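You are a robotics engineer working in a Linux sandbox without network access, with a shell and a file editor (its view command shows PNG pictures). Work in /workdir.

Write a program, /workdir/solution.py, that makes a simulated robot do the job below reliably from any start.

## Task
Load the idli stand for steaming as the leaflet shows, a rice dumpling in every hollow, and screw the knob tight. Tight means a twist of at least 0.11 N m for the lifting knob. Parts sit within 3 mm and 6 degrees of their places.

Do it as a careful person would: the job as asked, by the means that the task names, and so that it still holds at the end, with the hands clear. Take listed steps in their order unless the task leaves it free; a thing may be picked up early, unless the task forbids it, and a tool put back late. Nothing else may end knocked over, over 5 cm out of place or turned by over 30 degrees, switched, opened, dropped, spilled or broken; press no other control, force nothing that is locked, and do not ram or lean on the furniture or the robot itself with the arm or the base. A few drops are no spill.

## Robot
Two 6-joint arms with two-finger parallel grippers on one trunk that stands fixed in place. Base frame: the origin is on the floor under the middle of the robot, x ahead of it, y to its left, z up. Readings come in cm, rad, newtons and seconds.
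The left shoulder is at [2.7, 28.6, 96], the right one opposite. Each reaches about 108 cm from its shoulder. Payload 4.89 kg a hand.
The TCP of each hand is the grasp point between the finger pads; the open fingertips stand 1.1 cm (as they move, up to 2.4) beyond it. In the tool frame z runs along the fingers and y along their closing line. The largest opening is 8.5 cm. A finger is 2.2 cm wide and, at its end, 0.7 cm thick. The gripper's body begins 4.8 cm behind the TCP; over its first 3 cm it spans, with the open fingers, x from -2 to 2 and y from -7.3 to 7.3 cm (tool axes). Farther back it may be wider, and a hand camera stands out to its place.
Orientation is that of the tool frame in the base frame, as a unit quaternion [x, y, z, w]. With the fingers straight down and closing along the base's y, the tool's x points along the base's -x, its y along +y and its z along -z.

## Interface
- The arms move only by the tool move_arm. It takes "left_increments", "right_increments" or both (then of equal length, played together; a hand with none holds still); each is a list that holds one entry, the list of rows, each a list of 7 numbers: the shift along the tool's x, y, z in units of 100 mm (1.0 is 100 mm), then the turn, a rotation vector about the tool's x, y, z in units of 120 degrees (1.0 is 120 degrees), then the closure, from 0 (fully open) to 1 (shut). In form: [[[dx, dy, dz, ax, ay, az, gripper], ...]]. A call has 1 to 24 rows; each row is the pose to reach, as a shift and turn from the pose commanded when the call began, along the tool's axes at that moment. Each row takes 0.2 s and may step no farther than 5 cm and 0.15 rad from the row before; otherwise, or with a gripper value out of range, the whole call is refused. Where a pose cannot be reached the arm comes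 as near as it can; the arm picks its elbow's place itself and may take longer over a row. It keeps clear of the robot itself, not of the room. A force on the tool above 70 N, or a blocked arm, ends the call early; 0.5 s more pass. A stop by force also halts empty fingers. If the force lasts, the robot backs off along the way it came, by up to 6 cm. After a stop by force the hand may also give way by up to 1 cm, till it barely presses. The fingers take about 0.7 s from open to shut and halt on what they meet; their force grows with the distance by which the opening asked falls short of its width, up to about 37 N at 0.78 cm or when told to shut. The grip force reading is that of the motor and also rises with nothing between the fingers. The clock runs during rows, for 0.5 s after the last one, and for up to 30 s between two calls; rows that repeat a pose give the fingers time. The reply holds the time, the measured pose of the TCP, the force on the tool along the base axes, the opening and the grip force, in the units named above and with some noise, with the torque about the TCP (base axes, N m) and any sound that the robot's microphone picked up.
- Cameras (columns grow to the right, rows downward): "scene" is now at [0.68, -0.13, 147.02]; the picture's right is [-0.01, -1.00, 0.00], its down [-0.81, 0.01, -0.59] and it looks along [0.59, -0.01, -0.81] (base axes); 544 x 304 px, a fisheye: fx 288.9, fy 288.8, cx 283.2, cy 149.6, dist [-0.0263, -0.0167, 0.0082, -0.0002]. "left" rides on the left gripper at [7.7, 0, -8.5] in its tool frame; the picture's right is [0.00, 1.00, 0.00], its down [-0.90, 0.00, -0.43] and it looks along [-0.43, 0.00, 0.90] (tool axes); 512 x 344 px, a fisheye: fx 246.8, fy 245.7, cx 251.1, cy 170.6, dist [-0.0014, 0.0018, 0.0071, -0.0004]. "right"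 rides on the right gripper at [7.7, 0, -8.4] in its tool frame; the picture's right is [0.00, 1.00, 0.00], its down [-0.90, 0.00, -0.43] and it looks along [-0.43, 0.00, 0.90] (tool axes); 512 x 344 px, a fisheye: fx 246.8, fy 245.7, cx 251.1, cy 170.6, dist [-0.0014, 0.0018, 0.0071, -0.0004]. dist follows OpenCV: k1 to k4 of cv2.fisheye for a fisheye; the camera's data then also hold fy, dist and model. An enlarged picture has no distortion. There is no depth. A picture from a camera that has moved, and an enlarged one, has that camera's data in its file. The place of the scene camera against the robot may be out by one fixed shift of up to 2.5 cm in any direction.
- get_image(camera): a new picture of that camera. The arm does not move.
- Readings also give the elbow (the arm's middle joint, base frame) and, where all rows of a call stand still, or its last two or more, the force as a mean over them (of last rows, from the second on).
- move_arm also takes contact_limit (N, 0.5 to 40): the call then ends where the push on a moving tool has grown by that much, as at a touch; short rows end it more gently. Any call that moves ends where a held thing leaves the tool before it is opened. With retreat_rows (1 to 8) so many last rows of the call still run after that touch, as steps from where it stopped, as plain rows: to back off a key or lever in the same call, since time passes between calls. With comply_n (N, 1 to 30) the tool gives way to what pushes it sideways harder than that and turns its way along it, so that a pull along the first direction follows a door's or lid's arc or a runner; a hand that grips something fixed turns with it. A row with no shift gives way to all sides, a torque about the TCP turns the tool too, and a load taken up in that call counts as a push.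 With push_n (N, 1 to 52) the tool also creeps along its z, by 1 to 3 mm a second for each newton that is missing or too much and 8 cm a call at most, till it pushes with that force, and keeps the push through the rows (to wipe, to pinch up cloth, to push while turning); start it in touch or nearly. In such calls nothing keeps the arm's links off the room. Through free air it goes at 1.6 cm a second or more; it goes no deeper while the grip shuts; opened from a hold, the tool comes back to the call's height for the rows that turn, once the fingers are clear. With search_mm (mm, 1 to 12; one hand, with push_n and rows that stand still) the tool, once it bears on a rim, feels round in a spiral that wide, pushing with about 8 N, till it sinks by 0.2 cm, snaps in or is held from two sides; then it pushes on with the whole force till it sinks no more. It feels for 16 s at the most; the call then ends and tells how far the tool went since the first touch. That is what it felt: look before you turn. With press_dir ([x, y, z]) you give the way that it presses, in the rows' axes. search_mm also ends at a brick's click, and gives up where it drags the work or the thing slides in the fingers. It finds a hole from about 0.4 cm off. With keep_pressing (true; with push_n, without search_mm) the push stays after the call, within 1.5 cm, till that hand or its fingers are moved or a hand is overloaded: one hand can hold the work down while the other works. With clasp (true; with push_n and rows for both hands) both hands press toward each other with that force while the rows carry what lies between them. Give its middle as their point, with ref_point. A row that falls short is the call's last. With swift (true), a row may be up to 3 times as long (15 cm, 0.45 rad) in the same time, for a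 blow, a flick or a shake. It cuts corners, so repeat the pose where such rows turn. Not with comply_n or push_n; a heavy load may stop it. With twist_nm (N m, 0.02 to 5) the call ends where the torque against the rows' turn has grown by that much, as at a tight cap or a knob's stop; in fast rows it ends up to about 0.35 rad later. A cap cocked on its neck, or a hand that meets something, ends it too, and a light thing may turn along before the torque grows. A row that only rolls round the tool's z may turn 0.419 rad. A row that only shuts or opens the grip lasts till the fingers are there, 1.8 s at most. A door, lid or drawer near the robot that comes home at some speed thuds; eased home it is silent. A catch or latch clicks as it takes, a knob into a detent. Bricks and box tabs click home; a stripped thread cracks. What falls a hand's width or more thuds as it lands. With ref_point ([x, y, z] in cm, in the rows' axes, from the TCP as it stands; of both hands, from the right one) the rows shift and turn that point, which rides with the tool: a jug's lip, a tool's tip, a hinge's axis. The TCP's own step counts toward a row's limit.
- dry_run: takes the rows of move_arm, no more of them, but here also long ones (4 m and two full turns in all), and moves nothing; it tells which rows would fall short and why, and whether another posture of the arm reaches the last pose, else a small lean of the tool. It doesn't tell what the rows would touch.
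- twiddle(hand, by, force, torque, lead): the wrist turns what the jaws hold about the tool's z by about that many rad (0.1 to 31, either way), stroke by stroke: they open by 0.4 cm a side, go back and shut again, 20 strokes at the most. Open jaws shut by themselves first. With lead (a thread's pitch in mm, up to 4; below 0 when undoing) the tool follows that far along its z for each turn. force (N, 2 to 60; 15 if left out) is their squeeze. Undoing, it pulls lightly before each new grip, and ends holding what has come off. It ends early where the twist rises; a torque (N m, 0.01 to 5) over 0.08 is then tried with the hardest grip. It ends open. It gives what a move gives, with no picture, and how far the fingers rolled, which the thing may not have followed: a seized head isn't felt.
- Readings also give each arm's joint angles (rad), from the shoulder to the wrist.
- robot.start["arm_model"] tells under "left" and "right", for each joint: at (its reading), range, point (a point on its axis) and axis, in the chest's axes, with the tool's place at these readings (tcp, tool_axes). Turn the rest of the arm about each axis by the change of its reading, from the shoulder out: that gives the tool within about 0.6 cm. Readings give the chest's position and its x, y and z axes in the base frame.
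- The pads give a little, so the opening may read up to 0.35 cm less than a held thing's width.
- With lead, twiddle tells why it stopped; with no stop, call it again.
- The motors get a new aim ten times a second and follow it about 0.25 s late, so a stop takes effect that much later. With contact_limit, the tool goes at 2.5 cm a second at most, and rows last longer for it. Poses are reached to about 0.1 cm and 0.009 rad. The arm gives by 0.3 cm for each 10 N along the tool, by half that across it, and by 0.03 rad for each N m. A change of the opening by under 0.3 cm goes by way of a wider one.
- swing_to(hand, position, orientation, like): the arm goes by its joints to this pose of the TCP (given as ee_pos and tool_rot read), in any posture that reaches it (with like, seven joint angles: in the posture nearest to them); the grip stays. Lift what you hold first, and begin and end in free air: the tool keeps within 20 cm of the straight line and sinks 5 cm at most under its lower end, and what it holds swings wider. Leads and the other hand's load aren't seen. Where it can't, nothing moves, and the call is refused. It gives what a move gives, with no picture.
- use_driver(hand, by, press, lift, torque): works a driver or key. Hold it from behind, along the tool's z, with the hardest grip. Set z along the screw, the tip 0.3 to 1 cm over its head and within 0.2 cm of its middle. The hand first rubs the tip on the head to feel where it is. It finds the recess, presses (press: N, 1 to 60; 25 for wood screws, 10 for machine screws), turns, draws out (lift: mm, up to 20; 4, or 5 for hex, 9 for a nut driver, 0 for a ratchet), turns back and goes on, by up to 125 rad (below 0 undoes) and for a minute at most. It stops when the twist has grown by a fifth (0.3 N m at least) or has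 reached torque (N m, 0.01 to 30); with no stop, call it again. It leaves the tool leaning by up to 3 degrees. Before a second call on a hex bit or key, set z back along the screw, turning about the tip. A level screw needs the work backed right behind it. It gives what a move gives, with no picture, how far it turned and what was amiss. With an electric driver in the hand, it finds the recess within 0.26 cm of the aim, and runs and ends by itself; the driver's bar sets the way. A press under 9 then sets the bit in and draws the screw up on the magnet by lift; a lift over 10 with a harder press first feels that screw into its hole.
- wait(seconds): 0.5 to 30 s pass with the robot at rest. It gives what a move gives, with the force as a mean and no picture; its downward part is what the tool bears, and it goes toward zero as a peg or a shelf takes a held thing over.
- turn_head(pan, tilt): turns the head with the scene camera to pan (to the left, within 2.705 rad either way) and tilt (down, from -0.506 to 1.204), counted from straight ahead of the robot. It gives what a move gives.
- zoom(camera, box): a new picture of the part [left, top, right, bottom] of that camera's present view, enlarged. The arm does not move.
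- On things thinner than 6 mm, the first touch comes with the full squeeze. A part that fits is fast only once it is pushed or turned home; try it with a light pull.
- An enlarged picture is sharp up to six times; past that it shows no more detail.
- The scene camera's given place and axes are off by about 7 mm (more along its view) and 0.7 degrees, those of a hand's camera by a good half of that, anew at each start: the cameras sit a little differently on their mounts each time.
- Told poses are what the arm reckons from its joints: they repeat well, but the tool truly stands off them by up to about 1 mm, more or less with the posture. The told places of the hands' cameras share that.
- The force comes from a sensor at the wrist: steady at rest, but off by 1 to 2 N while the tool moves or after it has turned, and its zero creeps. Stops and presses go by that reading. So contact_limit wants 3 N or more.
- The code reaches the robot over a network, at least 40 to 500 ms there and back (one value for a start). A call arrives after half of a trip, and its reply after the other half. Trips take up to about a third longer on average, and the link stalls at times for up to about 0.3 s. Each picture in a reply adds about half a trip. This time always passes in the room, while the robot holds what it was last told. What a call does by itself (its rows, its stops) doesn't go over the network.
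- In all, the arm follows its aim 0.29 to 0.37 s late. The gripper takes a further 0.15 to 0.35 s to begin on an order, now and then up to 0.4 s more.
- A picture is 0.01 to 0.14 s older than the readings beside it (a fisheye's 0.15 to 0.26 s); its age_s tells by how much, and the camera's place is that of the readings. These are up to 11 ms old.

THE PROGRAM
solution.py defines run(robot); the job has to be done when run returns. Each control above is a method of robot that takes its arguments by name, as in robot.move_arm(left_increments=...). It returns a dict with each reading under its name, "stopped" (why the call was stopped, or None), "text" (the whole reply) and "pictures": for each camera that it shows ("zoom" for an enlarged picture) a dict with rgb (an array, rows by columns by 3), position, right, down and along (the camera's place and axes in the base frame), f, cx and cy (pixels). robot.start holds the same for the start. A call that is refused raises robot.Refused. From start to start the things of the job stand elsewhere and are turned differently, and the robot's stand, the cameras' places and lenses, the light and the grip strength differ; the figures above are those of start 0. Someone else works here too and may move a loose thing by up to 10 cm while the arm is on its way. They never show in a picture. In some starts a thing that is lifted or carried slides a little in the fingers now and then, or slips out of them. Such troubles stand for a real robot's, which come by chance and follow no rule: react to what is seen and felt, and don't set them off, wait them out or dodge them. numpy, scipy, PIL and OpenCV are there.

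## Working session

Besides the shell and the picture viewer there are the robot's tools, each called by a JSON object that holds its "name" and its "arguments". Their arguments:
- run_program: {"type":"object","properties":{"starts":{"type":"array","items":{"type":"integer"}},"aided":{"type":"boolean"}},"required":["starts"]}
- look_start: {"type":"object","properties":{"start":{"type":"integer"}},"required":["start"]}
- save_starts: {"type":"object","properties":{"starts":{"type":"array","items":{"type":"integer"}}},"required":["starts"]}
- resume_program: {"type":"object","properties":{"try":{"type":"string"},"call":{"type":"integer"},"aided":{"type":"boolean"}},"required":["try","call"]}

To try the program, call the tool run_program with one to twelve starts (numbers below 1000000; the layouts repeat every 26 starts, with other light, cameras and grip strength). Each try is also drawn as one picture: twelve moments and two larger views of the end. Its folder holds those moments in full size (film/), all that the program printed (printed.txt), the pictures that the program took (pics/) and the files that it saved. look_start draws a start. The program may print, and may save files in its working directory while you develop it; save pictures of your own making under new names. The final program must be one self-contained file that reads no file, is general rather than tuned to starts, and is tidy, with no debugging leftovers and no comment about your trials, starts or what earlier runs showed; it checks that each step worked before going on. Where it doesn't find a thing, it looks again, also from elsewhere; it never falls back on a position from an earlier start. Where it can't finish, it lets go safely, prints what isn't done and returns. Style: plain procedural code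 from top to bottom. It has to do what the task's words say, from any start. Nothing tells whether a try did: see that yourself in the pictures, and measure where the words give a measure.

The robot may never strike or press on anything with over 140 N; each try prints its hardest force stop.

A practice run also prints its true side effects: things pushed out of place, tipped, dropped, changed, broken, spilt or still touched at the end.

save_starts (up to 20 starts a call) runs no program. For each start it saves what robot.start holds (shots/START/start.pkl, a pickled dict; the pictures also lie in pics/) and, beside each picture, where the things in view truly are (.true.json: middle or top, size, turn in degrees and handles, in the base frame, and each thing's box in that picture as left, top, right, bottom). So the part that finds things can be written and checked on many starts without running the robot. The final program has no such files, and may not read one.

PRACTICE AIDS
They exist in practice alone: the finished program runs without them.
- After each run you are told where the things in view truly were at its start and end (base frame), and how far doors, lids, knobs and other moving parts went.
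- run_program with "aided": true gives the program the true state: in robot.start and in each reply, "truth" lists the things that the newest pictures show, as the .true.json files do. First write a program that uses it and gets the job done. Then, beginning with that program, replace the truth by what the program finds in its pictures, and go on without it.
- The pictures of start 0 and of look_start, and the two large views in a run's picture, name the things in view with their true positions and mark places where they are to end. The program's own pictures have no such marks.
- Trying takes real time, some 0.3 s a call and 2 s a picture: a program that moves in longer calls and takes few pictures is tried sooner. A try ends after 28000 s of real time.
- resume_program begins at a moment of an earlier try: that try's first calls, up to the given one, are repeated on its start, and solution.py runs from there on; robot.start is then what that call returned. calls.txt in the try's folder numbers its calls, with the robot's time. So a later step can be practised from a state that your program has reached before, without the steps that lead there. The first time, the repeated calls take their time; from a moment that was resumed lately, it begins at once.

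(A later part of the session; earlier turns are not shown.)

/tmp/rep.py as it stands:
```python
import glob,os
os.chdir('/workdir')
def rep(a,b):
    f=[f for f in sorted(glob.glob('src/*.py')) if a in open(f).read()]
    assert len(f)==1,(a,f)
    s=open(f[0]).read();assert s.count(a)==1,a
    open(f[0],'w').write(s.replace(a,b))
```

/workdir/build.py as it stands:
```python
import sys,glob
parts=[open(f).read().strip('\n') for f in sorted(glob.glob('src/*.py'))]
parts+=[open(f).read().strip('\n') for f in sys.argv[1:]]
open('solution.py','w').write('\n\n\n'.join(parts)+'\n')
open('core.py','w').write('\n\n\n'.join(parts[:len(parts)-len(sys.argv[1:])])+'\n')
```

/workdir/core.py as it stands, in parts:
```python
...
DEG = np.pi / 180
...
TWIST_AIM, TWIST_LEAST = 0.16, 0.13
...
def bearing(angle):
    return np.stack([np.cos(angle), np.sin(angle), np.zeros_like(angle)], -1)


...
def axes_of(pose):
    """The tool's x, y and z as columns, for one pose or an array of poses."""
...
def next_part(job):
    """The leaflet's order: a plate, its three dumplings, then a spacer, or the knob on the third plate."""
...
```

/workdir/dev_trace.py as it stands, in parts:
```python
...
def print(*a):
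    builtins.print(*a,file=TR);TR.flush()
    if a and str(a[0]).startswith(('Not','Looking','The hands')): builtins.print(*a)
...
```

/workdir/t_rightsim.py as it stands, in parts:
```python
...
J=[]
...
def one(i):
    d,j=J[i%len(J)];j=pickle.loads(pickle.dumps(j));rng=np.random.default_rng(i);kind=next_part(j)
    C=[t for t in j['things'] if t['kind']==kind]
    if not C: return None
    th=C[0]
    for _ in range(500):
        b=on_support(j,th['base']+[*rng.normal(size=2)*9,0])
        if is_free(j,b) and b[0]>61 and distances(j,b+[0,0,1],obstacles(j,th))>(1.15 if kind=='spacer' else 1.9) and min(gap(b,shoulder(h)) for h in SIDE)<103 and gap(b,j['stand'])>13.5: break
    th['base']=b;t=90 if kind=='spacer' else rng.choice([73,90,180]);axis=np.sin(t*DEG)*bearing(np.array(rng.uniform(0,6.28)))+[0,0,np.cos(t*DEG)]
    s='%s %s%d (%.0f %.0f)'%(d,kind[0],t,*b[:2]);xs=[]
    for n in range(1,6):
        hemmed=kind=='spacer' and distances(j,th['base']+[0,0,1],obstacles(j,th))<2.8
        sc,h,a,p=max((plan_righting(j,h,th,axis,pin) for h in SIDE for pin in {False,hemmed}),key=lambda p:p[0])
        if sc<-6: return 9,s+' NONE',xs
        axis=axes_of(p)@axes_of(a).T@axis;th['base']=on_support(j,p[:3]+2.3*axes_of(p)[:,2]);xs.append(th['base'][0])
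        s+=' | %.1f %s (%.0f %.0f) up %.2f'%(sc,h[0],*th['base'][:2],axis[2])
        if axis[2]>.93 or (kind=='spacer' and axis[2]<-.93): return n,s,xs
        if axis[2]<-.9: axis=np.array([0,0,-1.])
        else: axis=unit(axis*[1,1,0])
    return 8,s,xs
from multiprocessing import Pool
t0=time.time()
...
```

```bash
cd /workdir && cat > /tmp/dbg.py <<'EOF'
import sys
sys.argv=['x','core.py','1']
src=open('/workdir/t_rightsim.py').read().split('from multiprocessing')[0]
src=src.replace("        axis=axes_of(p)@","        print('   ',axis.round(2),h,'pick',a[:2].round(),(a[3:]/DEG).round(),'put',p[:2].round(),(p[3:]/DEG).round(),'stand',j['stand'].round())\n        axis=axes_of(p)@")
exec(src)
for i,(d,j) in list(enumerate(J))+[(i+84,x) for i,x in enumerate(J[:46])]:
    if (d,next_part(j)) in (('041_start80','knob'),('034_start69','knob'),('023_start55','spacer'),('022_start15','spacer')):
        print(i,one(i))
EOF
OMP_NUM_THREADS=1 python3 /tmp/dbg.py 2>&1 | cut -c1-200
```

```text
    [-0.8 -0.6  0. ] left pick [66.  0.] [ 36. -45.] put [76. 11.] [-15.  45.] stand [85. -6. 74.]
9 (1, '022_start15 s90 (65 -1) | 2.8 l (78 11) up -1.00', [np.float64(78.0)])
    [-0.89  0.45  0.  ] left pick [71. 45.] [66.  5.] put [72.  5.] [-60.   5.] stand [85. -6. 74.]
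    [0.89 0.46 0.  ] left pick [72.  4.] [-60.   0.] put [78. 11.] [-60.   0.] stand [85. -6. 74.]
    [0.89 0.46 0.  ] left pick [78. 11.] [-60.   0.] put [72.  4.] [-60.   0.] stand [85. -6. 74.]
    [0.89 0.46 0.  ] left pick [72.  4.] [-60.   0.] put [78. 11.] [-60.   0.] stand [85. -6. 74.]
    [0.89 0.46 0.  ] left pick [78. 11.] [-60.   0.] put [72.  4.] [-60.   0.] stand [85. -6. 74.]
10 (8, '022_start15 s90 (71 45) | 3.5 l (72 4) up 0.00 | 1.6 l (78 11) up 0.00 | 1.6 l (72 4) up 0.00 | 1.6 l (78 11) up 0.00 | 1.6 l (72 4) up 0.00', [np.float64(72.34561769333594), np.float64(78.0),
    [0.99 0.13 0.  ] right pick [ 81. -55.] [-84.  15.] put [ 73. -48.] [-75.   5.] stand [ 78. -16.  74.]
    [0.96 0.28 0.  ] right pick [ 72. -49.] [18. 50.] put [ 74. -30.] [  0. -40.] stand [ 78. -16.  74.]
43 (2, '023_start55 s90 (81 -55) | 4.0 r (73 -49) up 0.00 | 2.8 r (73 -30) up -1.00', [np.float64(73.1789048827195), np.float64(73.0)])
    [-0.83  0.56  0.  ] right pick [ 90. -59.] [-36.  45.] put [ 74. -30.] [-15. -45.] stand [ 78. -16.  74.]
44 (1, '023_start55 s90 (92 -60) | 2.8 r (72 -30) up 1.00', [np.float64(72.0)])
    [-0. -0. -1.] right pick [ 87. -43.] [-12.  45.] put [ 76. -42.] [-15. -45.] stand [ 87. -25.  74.]
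    [-0.97  0.26 -0.  ] right pick [ 74. -42.] [72.  0.] put [ 72. -13.] [60.  0.] stand [ 87. -25.  74.]
    [-0.89  0.45  0.  ] right pick [ 72. -13.] [60.  0.] put [ 72. -20.] [60.  0.] stand [ 87. -25.  74.]
    [-0.89  0.45  0.  ] right pick [ 72. -20.] [60.  0.] put [ 72. -13.] [60.  0.] stand [ 87. -25.  74.]
    [-0.89  0.45  0.  ] right pick [ 72. -13.] [60.  0.] put [ 72. -20.] [60.  0.] stand [ 87. -25.  74.]
56 (8, '034_start69 k180 (88 -44) | 1.4 r (74 -42) up -0.00 | 1.5 r (72 -13) up 0.00 | 1.6 r (72 -20) up 0.00 | 1.6 r (72 -13) up 0.00 | 1.6 r (72 -20) up 0.00', [np.float64(74.0), np.float64(72.0), n
    [ 0. -0. -1.] right pick [102. -41.] [-6. 45.] put [ 76. -38.] [-15. -45.] stand [81. -6. 74.]
    [-0.97  0.26 -0.  ] right pick [ 74. -38.] [72.  0.] put [ 72. -19.] [60.  0.] stand [81. -6. 74.]
    [-0.89  0.45  0.  ] right pick [ 72. -19.] [60.  0.] put [ 74. -38.] [60.  0.] stand [81. -6. 74.]
    [-0.89  0.45  0.  ] right pick [ 74. -38.] [60.  0.] put [ 72. -19.] [60.  0.] stand [81. -6. 74.]
    [-0.89  0.45  0.  ] right pick [ 72. -19.] [60.  0.] put [ 74. -38.] [60.  0.] stand [81. -6. 74.]
82 (8, '041_start80 k180 (104 -41) | 1.4 r (74 -38) up -0.00 | 1.5 r (72 -19) up 0.00 | 1.5 r (74 -38) up 0.00 | 1.5 r (72 -19) up 0.00 | 1.5 r (74 -38) up 0.00', [np.float64(74.0), np.float64(72.0), 
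    [ 0.09 -1.    0.  ] left pick [62.  3.] [-84. -45.] put [76. 11.] [-15.  45.] stand [85. -6. 74.]
93 (1, '022_start15 s90 (62 5) | 2.8 l (78 11) up 1.00', [np.float64(78.0)])
    [-0.92 -0.39  0.  ] left pick [65. 36.] [-66.  20.] put [72.  5.] [-60.   5.] stand [85. -6. 74.]
    [-0.87 -0.49  0.  ] right pick [71.  4.] [30. 45.] put [ 74. -19.] [-15. -45.] stand [85. -6. 74.]
94 (2, '022_start15 s90 (65 36) | 3.8 l (72 4) up 0.00 | 2.8 r (72 -19) up 1.00', [np.float64(72.34561769333594), np.float64(72.0)])
    [-0.3   0.95  0.  ] right pick [ 64. -76.] [-72.  50.] put [ 74. -48.] [-15. -40.] stand [ 78. -16.  74.]
127 (1, '023_start55 s90 (64 -77) | 2.8 r (73 -48) up 1.00', [np.float64(73.0)])
    [-0.91  0.41  0.  ] right pick [ 82. -74.] [-114.   35.] put [ 74. -46.] [-75.   0.] stand [ 78. -16.  74.]
    [-0.97 -0.26 -0.  ] right pick [ 74. -46.] [-72.   0.] put [ 72. -30.] [-60.   0.] stand [ 78. -16.  74.]
    [-0.89 -0.45  0.  ] right pick [ 72. -30.] [-60.   0.] put [ 74. -46.] [-60.   0.] stand [ 78. -16.  74.]
    [-0.89 -0.45  0.  ] right pick [ 74. -46.] [-60.   0.] put [ 72. -30.] [-60.   0.] stand [ 78. -16.  74.]
    [-0.89 -0.45  0.  ] right pick [ 72. -30.] [-60.   0.] put [ 74. -46.] [-60.   0.] stand [ 78. -16.  74.]
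128 (8, '023_start55 s90 (82 -75) | 1.4 r (74 -46) up -0.00 | 1.5 r (72 -30) up 0.00 | 1.6 r (74 -46) up 0.00 | 1.5 r (72 -30) up 0.00 | 1.6 r (74 -46) up 0.00', [np.float64(74.0), np.float64(72.0), n
```

```bash
cd /workdir && python3 - <<'EOF'
s=open('t_rightsim.py').read()
s=s.replace("        hemmed=kind","        if abs(axis[2])<.9: axis=np.hypot(*axis[:2])*bearing(np.round(np.arctan2(axis[1],axis[0])/(6*DEG)+rng.normal()*.3)*6*DEG)+[0,0,axis[2]]\n        hemmed=kind")
open('t_rightsim.py','w').write(s)
EOF
OMP_NUM_THREADS=1 timeout 200 python3 t_rightsim.py /tmp/core_28a.py 252 | grep -v '^3'; OMP_NUM_THREADS=1 timeout 370 python3 t_rightsim.py core.py 252
```

```text
8 022_start13 s90 (108 -48) | 4.0 r (66 -64) up 0.00 | 1.6 r (72 -66) up 0.00 | 1.6 r (66 -63) up -0.00 | 1.6 r (72 -65) up 0.00 | 1.6 r (66 -63) up -0.00
8 023_start24 k180 (98 -9) | 0.7 r (66 -56) up -0.00 | 1.6 r (70 -61) up 0.00 | 1.6 r (66 -56) up -0.00 | 1.6 r (70 -61) up 0.00 | 1.6 r (66 -56) up -0.00
8 023_start52 k180 (102 -30) | 1.3 r (66 -61) up -0.00 | 1.6 r (70 -66) up 0.00 | 1.6 r (66 -61) up -0.00 | 1.6 r (70 -66) up 0.00 | 1.6 r (66 -61) up -0.00
8 034_start70 s90 (70 -29) | 4.0 r (66 -67) up 0.00 | 1.6 r (72 -65) up -0.00 | 1.6 r (66 -66) up 0.00 | 1.6 r (72 -65) up 0.00 | 1.6 r (66 -66) up 0.00
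9 041_start72 k73 (95 3) NONE
8 041_start76 k90 (88 -23) | 1.5 r (66 -57) up 0.00 | 1.6 r (71 -61) up 0.00 | 1.6 r (66 -57) up -0.00 | 1.6 r (71 -61) up 0.00 | 1.6 r (66 -57) up -0.00
9 022_start18 k73 (95 -70) NONE
9 023_start23 s90 (103 -67) NONE
8 023_start52 k180 (92 -36) | 1.3 r (66 -61) up -0.00 | 1.6 r (70 -66) up 0.00 | 1.6 r (66 -61) up -0.00 | 1.6 r (70 -66) up 0.00 | 1.6 r (66 -61) up -0.00
9 034_start66 s90 (107 -33) NONE
8 034_start67 k90 (107 -42) | 1.6 r (66 -56) up 0.00 | 1.6 r (71 -60) up 0.00 | 1.6 r (66 -56) up -0.00 | 1.6 r (71 -60) up 0.00 | 1.6 r (66 -56) up -0.00
4 041_start76 s90 (81 -42) | 4.1 r (66 -58) up 0.00 | 1.6 r (72 -60) up 0.00 | 1.6 r (66 -57) up 0.00 | 2.6 r (72 -40) up 1.00
8 022_start13 s90 (103 -22) | 3.8 r (66 -64) up -0.00 | 1.6 r (72 -66) up -0.00 | 1.6 r (66 -63) up 0.00 | 1.6 r (72 -65) up -0.00 | 1.6 r (66 -63) up -0.00
8 023_start52 k180 (106 -47) | 1.3 r (66 -61) up 0.00 | 1.6 r (70 -66) up 0.00 | 1.6 r (66 -61) up -0.00 | 1.6 r (70 -66) up 0.00 | 1.6 r (66 -61) up -0.00
8 034_start67 k90 (108 -50) | 1.4 r (66 -56) up 0.00 | 1.6 r (71 -60) up 0.00 | 1.6 r (66 -56) up -0.00 | 1.6 r (71 -60) up 0.00 | 1.6 r (66 -56) up -0.00
9 034_start68 k73 (104 -34) NONE
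84 [  0 146  72  18   1   0   0   0  10   5] mean x 67.75211217615158 116.97830581665039
9 041_start72 k73 (95 3) NONE
9 022_start18 k73 (95 -70) NONE
9 023_start23 s90 (103 -67) NONE
9 034_start66 s90 (107 -33) NONE
9 034_start68 k73 (104 -34) NONE
84 [  0 145 102   0   0   0   0   0   0   5] mean x 73.52200977089996 209.21956634521484
```

```bash
cd /workdir
python3 build.py dev_trace.py dev_place.py && python3 -c "import solution"
```

```text
(no output)
```

{"name": "run_program", "arguments": {"starts": [72,75,81,82,83,84], "aided": true}}

```text
start 72: the program ran to its end; ended at 899 s after 389 calls; force stops 0; side effects: none; picture: runs/042_start72/film.png
truly, at the start (base frame, cm): stand foot middle [87.8, -3.9, 81.5], turned -179.0 degrees; idli plate middle [71.1, 1.1, 75.4], turned -96.0 degrees; rice dumpling middle [67.0, -20.2, 75.7], turned 62.0 degrees; rice dumpling middle [62.6, -55.7, 75.7], turned 6.0 degrees; rice dumpling middle [90.5, -53.9, 75.7], turned -89.0 degrees; brass spacer middle [97.3, -4.9, 74.9], turned -84.0 degrees; idli plate middle [68.4, 26.9, 75.4], turned 94.0 degrees; rice dumpling middle [90.1, -19.2, 75.7], turned -134.0 degrees; rice dumpling middle [108.3, -46.1, 75.7], turned -109.0 degrees; rice dumpling middle [66.4, -27.9, 75.7], turned 30.0 degrees; brass spacer middle [89.7, -43.9, 74.9], turned -99.0 degrees; idli plate middle [89.6, 17.9, 75.4], turned -96.0 degrees; rice dumpling middle [76.4, -16.8, 75.7], turned 179.0 degrees; rice dumpling middle [81.7, -55.4, 75.7], turned 93.0 degrees; rice dumpling middle [94.8, -28.1, 75.7], turned 174.0 degrees; lifting knob middle [96.8, -42.3, 75.7], turned -149.0 degrees
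truly, at the end (base frame, cm): stand foot middle [78.0, -0.9, 81.5], turned -179.0 degrees; idli plate middle [78.0, -0.9, 77.0], turned -76.0 degrees; rice dumpling middle [73.6, -1.8, 87.0], turned 22.0 degrees; rice dumpling middle [79.4, 3.4, 87.0], turned -43.0 degrees; brass spacer middle [78.0, -1.0, 84.0], turned -81.0 degrees; idli plate middle [78.0, -0.9, 86.4], turned 44.0 degrees; rice dumpling middle [73.8, -2.1, 82.3], turned -96.0 degrees; rice dumpling middle [81.2, -4.1, 82.3], turned 98.0 degrees; idli plate middle [78.1, -0.9, 81.7], turned -76.0 degrees; rice dumpling middle [81.1, -4.0, 87.0], turned 157.0 degrees; rice dumpling middle [73.5, -1.9, 77.6], turned -171.0 degrees; lifting knob middle [78.0, -0.9, 89.5], turned -154.0 degrees
Not placed the fingers did not get hold of the spacer
Looking again, as no hand could get at the spacer.

start 75: the program ran to its end; ended at 1238 s after 508 calls; force stops 0; side effects: none; picture: runs/042_start75/film.png
truly, at the start (base frame, cm): stand foot middle [89.9, -14.0, 81.5], turned 136.0 degrees; idli plate middle [68.1, -2.7, 75.4], turned -67.0 degrees; rice dumpling middle [65.5, -17.6, 75.7], turned 135.0 degrees; rice dumpling middle [95.2, -40.8, 75.7], turned -118.0 degrees; rice dumpling middle [79.6, -58.4, 75.7], turned -120.0 degrees; brass spacer middle [93.9, -35.6, 74.9], turned 77.0 degrees; idli plate middle [73.4, 22.0, 75.4], turned -100.0 degrees; rice dumpling middle [77.4, -20.7, 75.7], turned 97.0 degrees; rice dumpling middle [70.7, -26.7, 75.7], turned 46.0 degrees; rice dumpling middle [94.3, -55.3, 75.7], turned 175.0 degrees; brass spacer middle [103.0, -46.5, 74.9], turned 45.0 degrees; idli plate middle [100.7, 20.6, 75.4], turned -3.0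 degrees; rice dumpling middle [92.9, -30.8, 75.7], turned 179.0 degrees; rice dumpling middle [66.9, -36.4, 76.1], turned -28.0 degrees; rice dumpling middle [87.7, -37.7, 75.7], turned -63.0 degrees; lifting knob middle [73.5, -62.0, 75.7], turned -109.0 degrees
truly, at the end (base frame, cm): stand foot middle [84.1, -20.1, 81.5], turned 138.0 degrees; idli plate middle [84.1, -20.1, 77.0], turned -71.0 degrees; rice dumpling middle [85.1, -15.9, 82.3], turned 89.0 degrees; rice dumpling middle [79.9, -21.6, 82.3], turned -98.0 degrees; rice dumpling middle [79.9, -21.6, 87.0], turned -89.0 degrees; idli plate middle [84.1, -20.1, 86.4], turned -72.0 degrees; rice dumpling middle [85.0, -15.7, 77.6], turned 56.0 degrees; rice dumpling middle [80.0, -21.7, 77.6], turned 53.0 degrees; rice dumpling middle [87.3, -23.2, 87.0], turned -166.0 degrees; idli plate middle [84.1, -20.1, 81.7], turned -72.0 degrees; rice dumpling middle [85.1, -15.9, 87.0], turned -5.0 degrees; lifting knob middle [84.1, -20.1, 89.5], turned -99.0 degrees
Looking again, as the spacer is not where it was seen.
Looking again, as no hand could get at the knob.

start 81: the program ran to its end; ended at 1121 s after 508 calls; force stops 0; side effects: none; picture: runs/042_start81/film.png
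truly, at the start (base frame, cm): stand foot middle [78.3, -16.4, 81.5], turned -88.0 degrees; idli plate middle [70.8, 1.6, 75.4], turned -86.0 degrees; rice dumpling middle [66.2, -21.3, 75.7], turned -92.0 degrees; rice dumpling middle [72.0, -62.2, 75.7], turned 75.0 degrees; rice dumpling middle [81.5, -43.5, 76.1], turned -103.0 degrees; brass spacer middle [78.3, -60.7, 74.9], turned 31.0 degrees; idli plate middle [79.6, 23.8, 75.4], turned 50.0 degrees; rice dumpling middle [96.5, -47.4, 75.7], turned 179.0 degrees; rice dumpling middle [64.8, -62.5, 75.7], turned -29.0 degrees; rice dumpling middle [99.8, -57.4, 75.7], turned 27.0 degrees; brass spacer middle [87.9, -56.7, 74.9], turned 17.0 degrees; idli plate middle [89.3, 2.6, 75.4], turned -88.0 degrees; rice dumpling middle [94.9, -19.6, 75.7], turned -174.0 degrees; rice dumpling middle [75.9, -33.0, 75.7], turned -128.0 degrees; rice dumpling middle [64.4, -27.5, 75.7], turned 105.0 degrees; lifting knob middle [89.4, -29.2, 75.7], turned -135.0 degrees
truly, at the end (base frame, cm): stand foot middle [72.5, -9.3, 81.5], turned -93.0 degrees; idli plate middle [72.5, -9.3, 77.0], turned -76.0 degrees; rice dumpling middle [73.7, -4.9, 77.6], turned -148.0 degrees; rice dumpling middle [75.5, -12.2, 87.0], turned 109.0 degrees; idli plate middle [72.4, -9.3, 86.4], turned 47.0 degrees; rice dumpling middle [68.2, -10.2, 82.3], turned -166.0 degrees; rice dumpling middle [68.3, -10.4, 87.0], turned 7.0 degrees; rice dumpling middle [73.4, -4.9, 87.0], turned 68.0 degrees; idli plate middle [72.4, -9.3, 81.7], turned -76.0 degrees; rice dumpling middle [68.1, -10.2, 77.6], turned -121.0 degrees; rice dumpling middle [73.6, -5.0, 82.3], turned 67.0 degrees; lifting knob middle [72.5, -9.3, 89.5], turned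 -141.0 degrees
Looking again, as the spacer is not where it was seen.
Looking again, as no hand could get at the knob.

start 82: the program ran to its end; ended at 1099 s after 516 calls; force stops 0; side effects: none; picture: runs/042_start82/film.png
truly, at the start (base frame, cm): stand foot middle [80.9, -6.5, 81.5], turned -88.0 degrees; idli plate middle [71.8, 9.7, 75.4], turned -90.0 degrees; rice dumpling middle [69.8, -3.1, 75.7], turned 122.0 degrees; rice dumpling middle [69.9, -10.7, 75.7], turned 3.0 degrees; rice dumpling middle [69.0, -19.7, 75.7], turned -102.0 degrees; brass spacer middle [82.3, -16.5, 74.9], turned -77.0 degrees; idli plate middle [68.3, 33.6, 75.4], turned 123.0 degrees; rice dumpling middle [62.5, -9.8, 75.7], turned -67.0 degrees; rice dumpling middle [64.1, -34.9, 75.7], turned -67.0 degrees; rice dumpling middle [64.3, -50.3, 75.7], turned 81.0 degrees; brass spacer middle [97.0, -37.1, 74.9], turned -171.0 degrees; idli plate middle [89.6, 25.2, 75.4], turned 87.0 degrees; rice dumpling middle [95.9, 0.6, 75.7], turned 160.0 degrees; rice dumpling middle [77.6, -52.6, 75.7], turned -63.0 degrees; rice dumpling middle [91.9, -40.6, 75.7], turned 30.0 degrees; lifting knob middle [91.3, -14.4, 75.7], turned -104.0 degrees
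truly, at the end (base frame, cm): stand foot middle [81.0, 2.4, 81.5], turned -89.0 degrees; idli plate middle [81.1, 2.4, 77.0], turned -74.0 degrees; rice dumpling middle [84.2, -0.7, 77.6], turned 59.0 degrees; brass spacer middle [81.0, 2.3, 84.0], turned -145.0 degrees; idli plate middle [81.0, 2.4, 86.4], turned 45.0 degrees; rice dumpling middle [84.0, -0.7, 82.3], turned -3.0 degrees; rice dumpling middle [76.7, 1.3, 82.3], turned -52.0 degrees; rice dumpling middle [76.8, 1.0, 87.0], turned 129.0 degrees; idli plate middle [81.0, 2.4, 81.7], turned 46.0 degrees; rice dumpling middle [76.8, 1.3, 77.6], turned 159.0 degrees; rice dumpling middle [84.1, -0.8, 87.0], turned -43.0 degrees; rice dumpling middle [82.2, 6.5, 87.0], turned 67.0 degrees; lifting knob middle [81.0, 2.4, 89.5], turned -118.0 degrees
Not placed the spacer slipped out of the fingers
Looking again, as the plate slipped out of the fingers.
Looking again, as no hand could get at the spacer.
Looking again, as the spacer slipped out of the fingers.

start 83: the program ran to its end; ended at 936 s after 360 calls; force stops 0; side effects: none; picture: runs/042_start83/film.png
truly, at the start (base frame, cm): stand foot middle [86.1, -14.6, 81.5], turned -90.0 degrees; idli plate middle [77.0, 1.0, 75.4], turned -90.0 degrees; rice dumpling middle [69.7, -61.7, 75.7], turned -90.0 degrees; rice dumpling middle [79.4, -28.3, 75.7], turned -119.0 degrees; rice dumpling middle [102.2, -39.7, 75.7], turned 79.0 degrees; brass spacer middle [91.1, -25.6, 74.9], turned -33.0 degrees; idli plate middle [72.5, 24.7, 75.4], turned 120.0 degrees; rice dumpling middle [95.9, -32.6, 75.7], turned 48.0 degrees; rice dumpling middle [69.1, -17.6, 75.7], turned -116.0 degrees; rice dumpling middle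 [94.3, -47.3, 75.7], turned -112.0 degrees; brass spacer middle [95.2, -21.8, 74.9], turned -1.0 degrees; idli plate middle [98.8, 7.7, 75.4], turned -99.0 degrees; rice dumpling middle [73.0, -24.0, 75.7], turned 162.0 degrees; rice dumpling middle [76.0, -14.0, 75.7], turned 136.0 degrees; rice dumpling middle [87.4, -31.7, 75.7], turned 10.0 degrees; lifting knob middle [104.3, -51.8, 75.7], turned -125.0 degrees
truly, at the end (base frame, cm): stand foot middle [86.2, -14.3, 81.5], turned -93.0 degrees; idli plate middle [86.2, -14.4, 77.0], turned -69.0 degrees; rice dumpling middle [82.1, -16.0, 87.0], turned -57.0 degrees; rice dumpling middle [89.5, -17.1, 77.6], turned -47.0 degrees; rice dumpling middle [89.6, -17.0, 87.0], turned 90.0 degrees; brass spacer middle [86.1, -14.3, 84.0], turned -149.0 degrees; idli plate middle [86.1, -14.3, 86.4], turned 52.0 degrees; rice dumpling middle [82.0, -16.1, 82.3], turned 57.0 degrees; rice dumpling middle [86.7, -9.9, 87.0], turned -64.0 degrees; idli plate middle [86.1, -14.4, 81.7], turned -67.0 degrees; rice dumpling middle [82.1, -15.9, 77.6], turned 164.0 degrees; lifting knob middle [86.2, -14.3, 89.5], turned -131.0 degrees
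Not placed the spacer slipped out of the fingers

start 84: the program ran to its end; ended at 972 s after 382 calls; force stops 0; side effects: none; picture: runs/042_start84/film.png
truly, at the start (base frame, cm): stand foot middle [81.0, -4.5, 81.5], turned -91.0 degrees; idli plate middle [72.4, 14.4, 75.4], turned -101.0 degrees; rice dumpling middle [76.8, -44.7, 76.1], turned -80.0 degrees; rice dumpling middle [68.6, -17.2, 75.7], turned 94.0 degrees; rice dumpling middle [86.7, -18.6, 75.7], turned -152.0 degrees; brass spacer middle [74.7, -15.9, 74.9], turned 91.0 degrees; idli plate middle [70.4, 38.0, 75.4], turned 63.0 degrees; rice dumpling middle [70.5, -44.4, 76.1], turned 156.0 degrees; rice dumpling middle [91.3, -34.9, 75.7], turned -120.0 degrees; rice dumpling middle [69.5, -54.1, 75.7], turned -94.0 degrees; brass spacer middle [92.4, -2.4, 74.9], turned 133.0 degrees; idli plate middle [101.9, 26.6, 75.4], turned 2.0 degrees; rice dumpling middle [92.1, -9.6, 75.7], turned -23.0 degrees; rice dumpling middle [61.9, -37.3, 75.7], turned 64.0 degrees; rice dumpling middle [97.6, -36.4, 75.7], turned -97.0 degrees; lifting knob middle [83.2, -55.0, 75.7], turned 111.0 degrees
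truly, at the end (base frame, cm): stand foot middle [81.0, -4.5, 81.5], turned -91.0 degrees; idli plate middle [81.0, -4.6, 77.0], turned -65.0 degrees; rice dumpling middle [81.6, -0.1, 87.0], turned 34.0 degrees; rice dumpling middle [76.8, -6.3, 77.6], turned 100.0 degrees; idli plate middle [81.1, -4.5, 86.4], turned 53.0 degrees; rice dumpling middle [84.7, -7.3, 87.0], turned -136.0 degrees; rice dumpling middle [77.0, -6.4, 87.0], turned -56.0 degrees; brass spacer middle [81.1, -4.5, 84.0], turned 53.0 degrees; idli plate middle [81.0, -4.5, 81.7], turned -67.0 degrees; rice dumpling middle [77.0, -6.1, 82.3], turned 88.0 degrees; lifting knob middle [81.0, -4.5, 89.5], turned 137.0 degrees
Not placed the spacer slipped out of the fingers
Looking again, as the spacer is not where it was seen.
```

```bash
cd /workdir && for s in 72 82 83 84; do echo == $s; awk '/TEST BEGINS/{exit} {print}' runs/042_start$s/trace.txt | grep -E "PLACE|TRUE|shift_stand|Not|take_hold|send|lower|held" | cut -c1-170; done; grep -nE -B6 -A22 "no hand could" runs/042_start72/trace.txt | cut -c1-170 | grep -vE "true:|hollow_sc|find_round"; grep -nE -B3 "no hand could|slipped" runs/042_start82/trace.txt | cut -c1-170 | grep -vE "true:|hollow_sc|find_round"
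```

```text
== 72
  69.0 #39 take_hold right foot [87.5 -3.9 87.23 h16 l25] -> None
  73.5 #41 send right -> stopped in row 3 (right hand): contact
  73.5 #41 lower [85.7 -8.1 87.23 h16 l25] -> 0.01
  82.0 #47 shift_stand [86. -8. 74.] -> None
   TRUE ([97.3, -4.9, 74.9], 0, -84.0) est [97.4 -4.8 74. ] [0. 0. 1.]
Not placed the fingers did not get hold of the spacer
== 82
   TRUE ([82.3, -16.5, 74.9], 0, -77.0) est [ 82.25 -16.5   74.  ] [0. 0. 1.]
  97.0 #55 take_hold right spacer [80.9 -16.6 76.71 h6 l35] -> None
Not placed the spacer slipped out of the fingers
== 83
   TRUE ([91.1, -25.6, 74.9], 0, -33.0) est [ 91.05 -25.6   74.  ] [0. 0. 1.]
 114.4 #55 take_hold right spacer [89.6 -25.6 76.67 h0 l40] -> None
 124.0 #58 send right -> stopped in row 8 (right hand): contact
 124.0 #58 lower [73.7 -32.5 76.52 h-15 l-50] 3 -> 0.23
   TRUE ([72.1, -32.0, 75.0], 90, -106.0) est [ 72. -32.  74.] [-0.98  0.21  0.  ]
PLACE out [ 72.52 -36.17  74.  ] stand [ 86.07 -14.65  74.  ]
 155.6 #74 take_hold right spacer [72.1 -31.5 77.96 h78 l5] -> None
Not placed the spacer slipped out of the fingers
== 84
   TRUE ([92.4, -2.4, 74.9], 0, 133.0) est [92.4 -2.3 74. ] [0. 0. 1.]
 112.0 #55 take_hold right spacer [91.4 -3.4 76.67 h48 l40] -> None
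 118.3 #57 send right -> stopped in row 19 (right hand): the held thing left the tool; the commanded pose is now the measured one
Not placed the spacer slipped out of the fingers
145- 470.4 #240 count_if_on_rod q0.54 spacer -> False
148- 470.4 #240 shift_stand [78. -1. 74.] -> None
149:Looking again, as no hand could get at the spacer.
151- 473.6 #242 count_if_on_rod q0.43 spacer -> False
155- 476.7 #244 count_if_on_rod q0.44 spacer -> False
166- 504.4 #261 take_stock  -> None
170- 521.0 #271 resting_pose spacer -> 0.90 [94.65 -9.65 74.  ] [0. 0. 1.]
171- 521.0 #271 examine [94.65 -9.65 74.  ] -> [0. 0. 1.]
13-  80.8 #50 examine [ 82.25 -16.5   74.  ] -> [0. 0. 1.]
14-   TRUE ([82.3, -16.5, 74.9], 0, -77.0) est [ 82.25 -16.5   74.  ] [0. 0. 1.]
15-  97.0 #55 take_hold right spacer [80.9 -16.6 76.71 h6 l35] -> None
16:Not placed the spacer slipped out of the fingers
--
29- 140.8 #82 measure q0.57 [71.74  9.86 74.  ] -> True
30- 146.7 #85 take_hold left plate [71.2 10.2 78.06 h-32 l36] -> None
31- 150.9 #87 send left -> stopped in row 11 (left hand): the held thing left the tool; the commanded pose is now the measured one
32:Looking again, as the plate slipped out of the fingers.
--
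156- 496.4 #264 shift_stand [81.  -0.5 74. ] -> None
157:Looking again, as no hand could get at the spacer.
--
184- 550.8 #298 measure q0.15 [ 85.57 -14.23  74.  ] -> True
185- 556.9 #301 take_hold right spacer [85.3 -14.3 76.84 h14 l27] -> None
186- 561.0 #303 send right -> stopped in row 11 (right hand): the held thing left the tool; the commanded pose is now the measured one
187:Looking again, as the spacer slipped out of the fingers.
```

```bash
cd /workdir && python3 - <<'EOF'
import sys; sys.path.insert(0,'/tmp')
from rep import rep
rep('''# Where the knob is dabbed down round the rod's tip (ahead, aside), and its twist in N m, with margins over 0.11.
''','''# Where the knob is dabbed down round the rod's tip (ahead, aside), its twist in N m, with margins over 0.11,
# and how far the hand bears down on it to keep the stand from turning along.
''')
rep('''TWIST_AIM, TWIST_LEAST = 0.16, 0.13

# How far the hand bears down on the knob to keep the stand from turning along.
BEAR_DOWN = 0.25
''','''TWIST_AIM, TWIST_LEAST, BEAR_DOWN = 0.16, 0.13, 0.25
''')
rep('''    """Grips of many headings and leans, and their scores, with the fingertips just over a spot or over a rim by it."""''',
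'''    """Grips of many headings and leans, and their scores. The fingertips just clear a spot or, in a pinch, a rim."""''')
rep('''    """The score, the hand and the grips for putting a fallen part upright on a free spot, or else laying it there.

    A pinch takes a spacer that lies against a rim by the top of its two ends.
''','''    """The score, the hand and the grips for putting a fallen part upright on a free spot, or else laying it there.

    A pinch takes a spacer that lies against a rim by the top of its two ends; where it is tried, it is preferred.
''')
EOF
python3 build.py && python3 lint.py | tail -1 && rm -rf /tmp/src_v28 && cp -r src /tmp/src_v28 && diff <(cat /tmp/src_v27/*.py) <(cat src/*.py) | grep '^>'
```

```text
unused set() long [] lines 1509
> HOVER, PLAY, DROP, THREAD_H, PINCH_H = 11.0, 0.75, 0.45, 0.7, 1.5
> # Where the knob is dabbed down round the rod's tip (ahead, aside), its twist in N m, with margins over 0.11,
> # and how far the hand bears down on it to keep the stand from turning along.
> TWIST_AIM, TWIST_LEAST, BEAR_DOWN = 0.16, 0.13, 0.25
> 
> # The most setbacks in a row, and the most times that the stand is moved.
> PATIENCE, SHIFTS = 8, 5
>     for turn in np.arange(-45, 45, 3) * DEG:
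> def rate_low_grips(job, hand, thing, spot, step, pinch):
>     """Grips of many headings and leans, and their scores. The fingertips just clear a spot or, in a pinch, a rim."""
>     if pinch:
>         poses = poses_at([*spot[:2], TABLE + PINCH_H], np.array([0.7, 0, 2.37]), headings, np.arange(5, 46, 5) * DEG)
>         poses[:, 2] += 0.4 * np.sin(poses[:, 4])
>     else:
>         poses = poses_at(spot, np.array([0, 0, 2.3]), headings, np.arange(-60, 51, 5) * DEG)
>         poses[:, 2] += 0.2 + 1.1 * np.abs(np.sin(poses[:, 4]))
> def plan_righting(job, hand, thing, axis, pinch):
>     """The score, the hand and the grips for putting a fallen part upright on a free spot, or else laying it there.
> 
>     A pinch takes a spacer that lies against a rim by the top of its two ends; where it is tried, it is preferred.
>     """
>     picks, here = rate_low_grips(job, hand, thing, thing["base"], 6 * DEG, pinch)
>     here[(across < 0.998) & ((across > 0.05) | pinch)] = -99
>     spots = on_support(job, spots[(x > 65) & (y > job["wall"] + 22) & (y < 12) & (gap((x, y), thing["base"]) > 6)])
>     rated = [rate_low_grips(job, hand, thing, spot, 15 * DEG, pinch) for spot, _ in peaks(merits + 30, spots, 6, 0, 6)]
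>     there += 0.03 * np.minimum(puts[:, 0] - 73, 0)
>     return scores[pick, put] + 2.5 * pinch, hand, picks[pick], puts[put]
> def crowding(spots, base):
>     """How far a part lies within the zone that the loaded stand would overhang or hide at each spot."""
>     ahead, aside = base[0] - spots[..., 0], base[1] - spots[..., 1]
>     return PLATE_R + 3.5 - np.hypot(ahead - np.clip(ahead, 0, 6), aside)
> 
> 
> def stand_spot(job, shunned=None):
>     """The nearest free spot, at best the present one, where the arms can work on the stand, clear of a shunned part."""
>     if margin[0] > -0.6 and shunned is None:
>     if shunned is not None:
>         cost += 8 * np.maximum(crowding(spots, shunned) + 2.5, 0)
> def make_room(job, thing):
>     """Move the stand away from a part that it overhangs or hides. Tells whether there was need to."""
>     needed = crowding(job["stand"], thing["base"]) > 0 and job["shifts"] < SHIFTS
>     if needed:
>         shift_stand(job, stand_spot(job, thing["base"]))
>     return needed
> 
> 
>     """The score, the two grips, the hand and the thing for the next part; things near the stand go first."""
>     if not plans:
>         raise RuntimeError(f"no {kind} was found")
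>     return max(plans, key=lambda plan: max(plan[0], 0) / (1 + 8 * plan[-1]["doubt"]))
>         score, pick, put, hand, thing = choose(job, kind, target, yaw)
>         if score <= 0:
>             make_room(job, thing)
>             raise RuntimeError(f"no hand could get at the {kind}")
>     for _ in range(6):
>         if axis is not None and axis[2] > 0.9:
>             return True
>         if make_room(job, thing):
>             continue
>         if axis is None:
>             return False
>         hemmed = thing["kind"] == "spacer" and distances(job, thing["base"] + [0, 0, 1], obstacles(job, thing)) < 2.8
>         plans = [plan_righting(job, hand, thing, axis, pinch) for hand in job["axis"] for pinch in {False, hemmed}]
>     """Lift the stand by its rod and set it on a spot close by."""
>     job["shifts"] += 1
>     send(job, hand, [[0, 0, BEAR_DOWN / 10, 0, 0, 0]])
>     if kind and gap(spot, job["stand"]) > 0 and job["shifts"] < SHIFTS:
```

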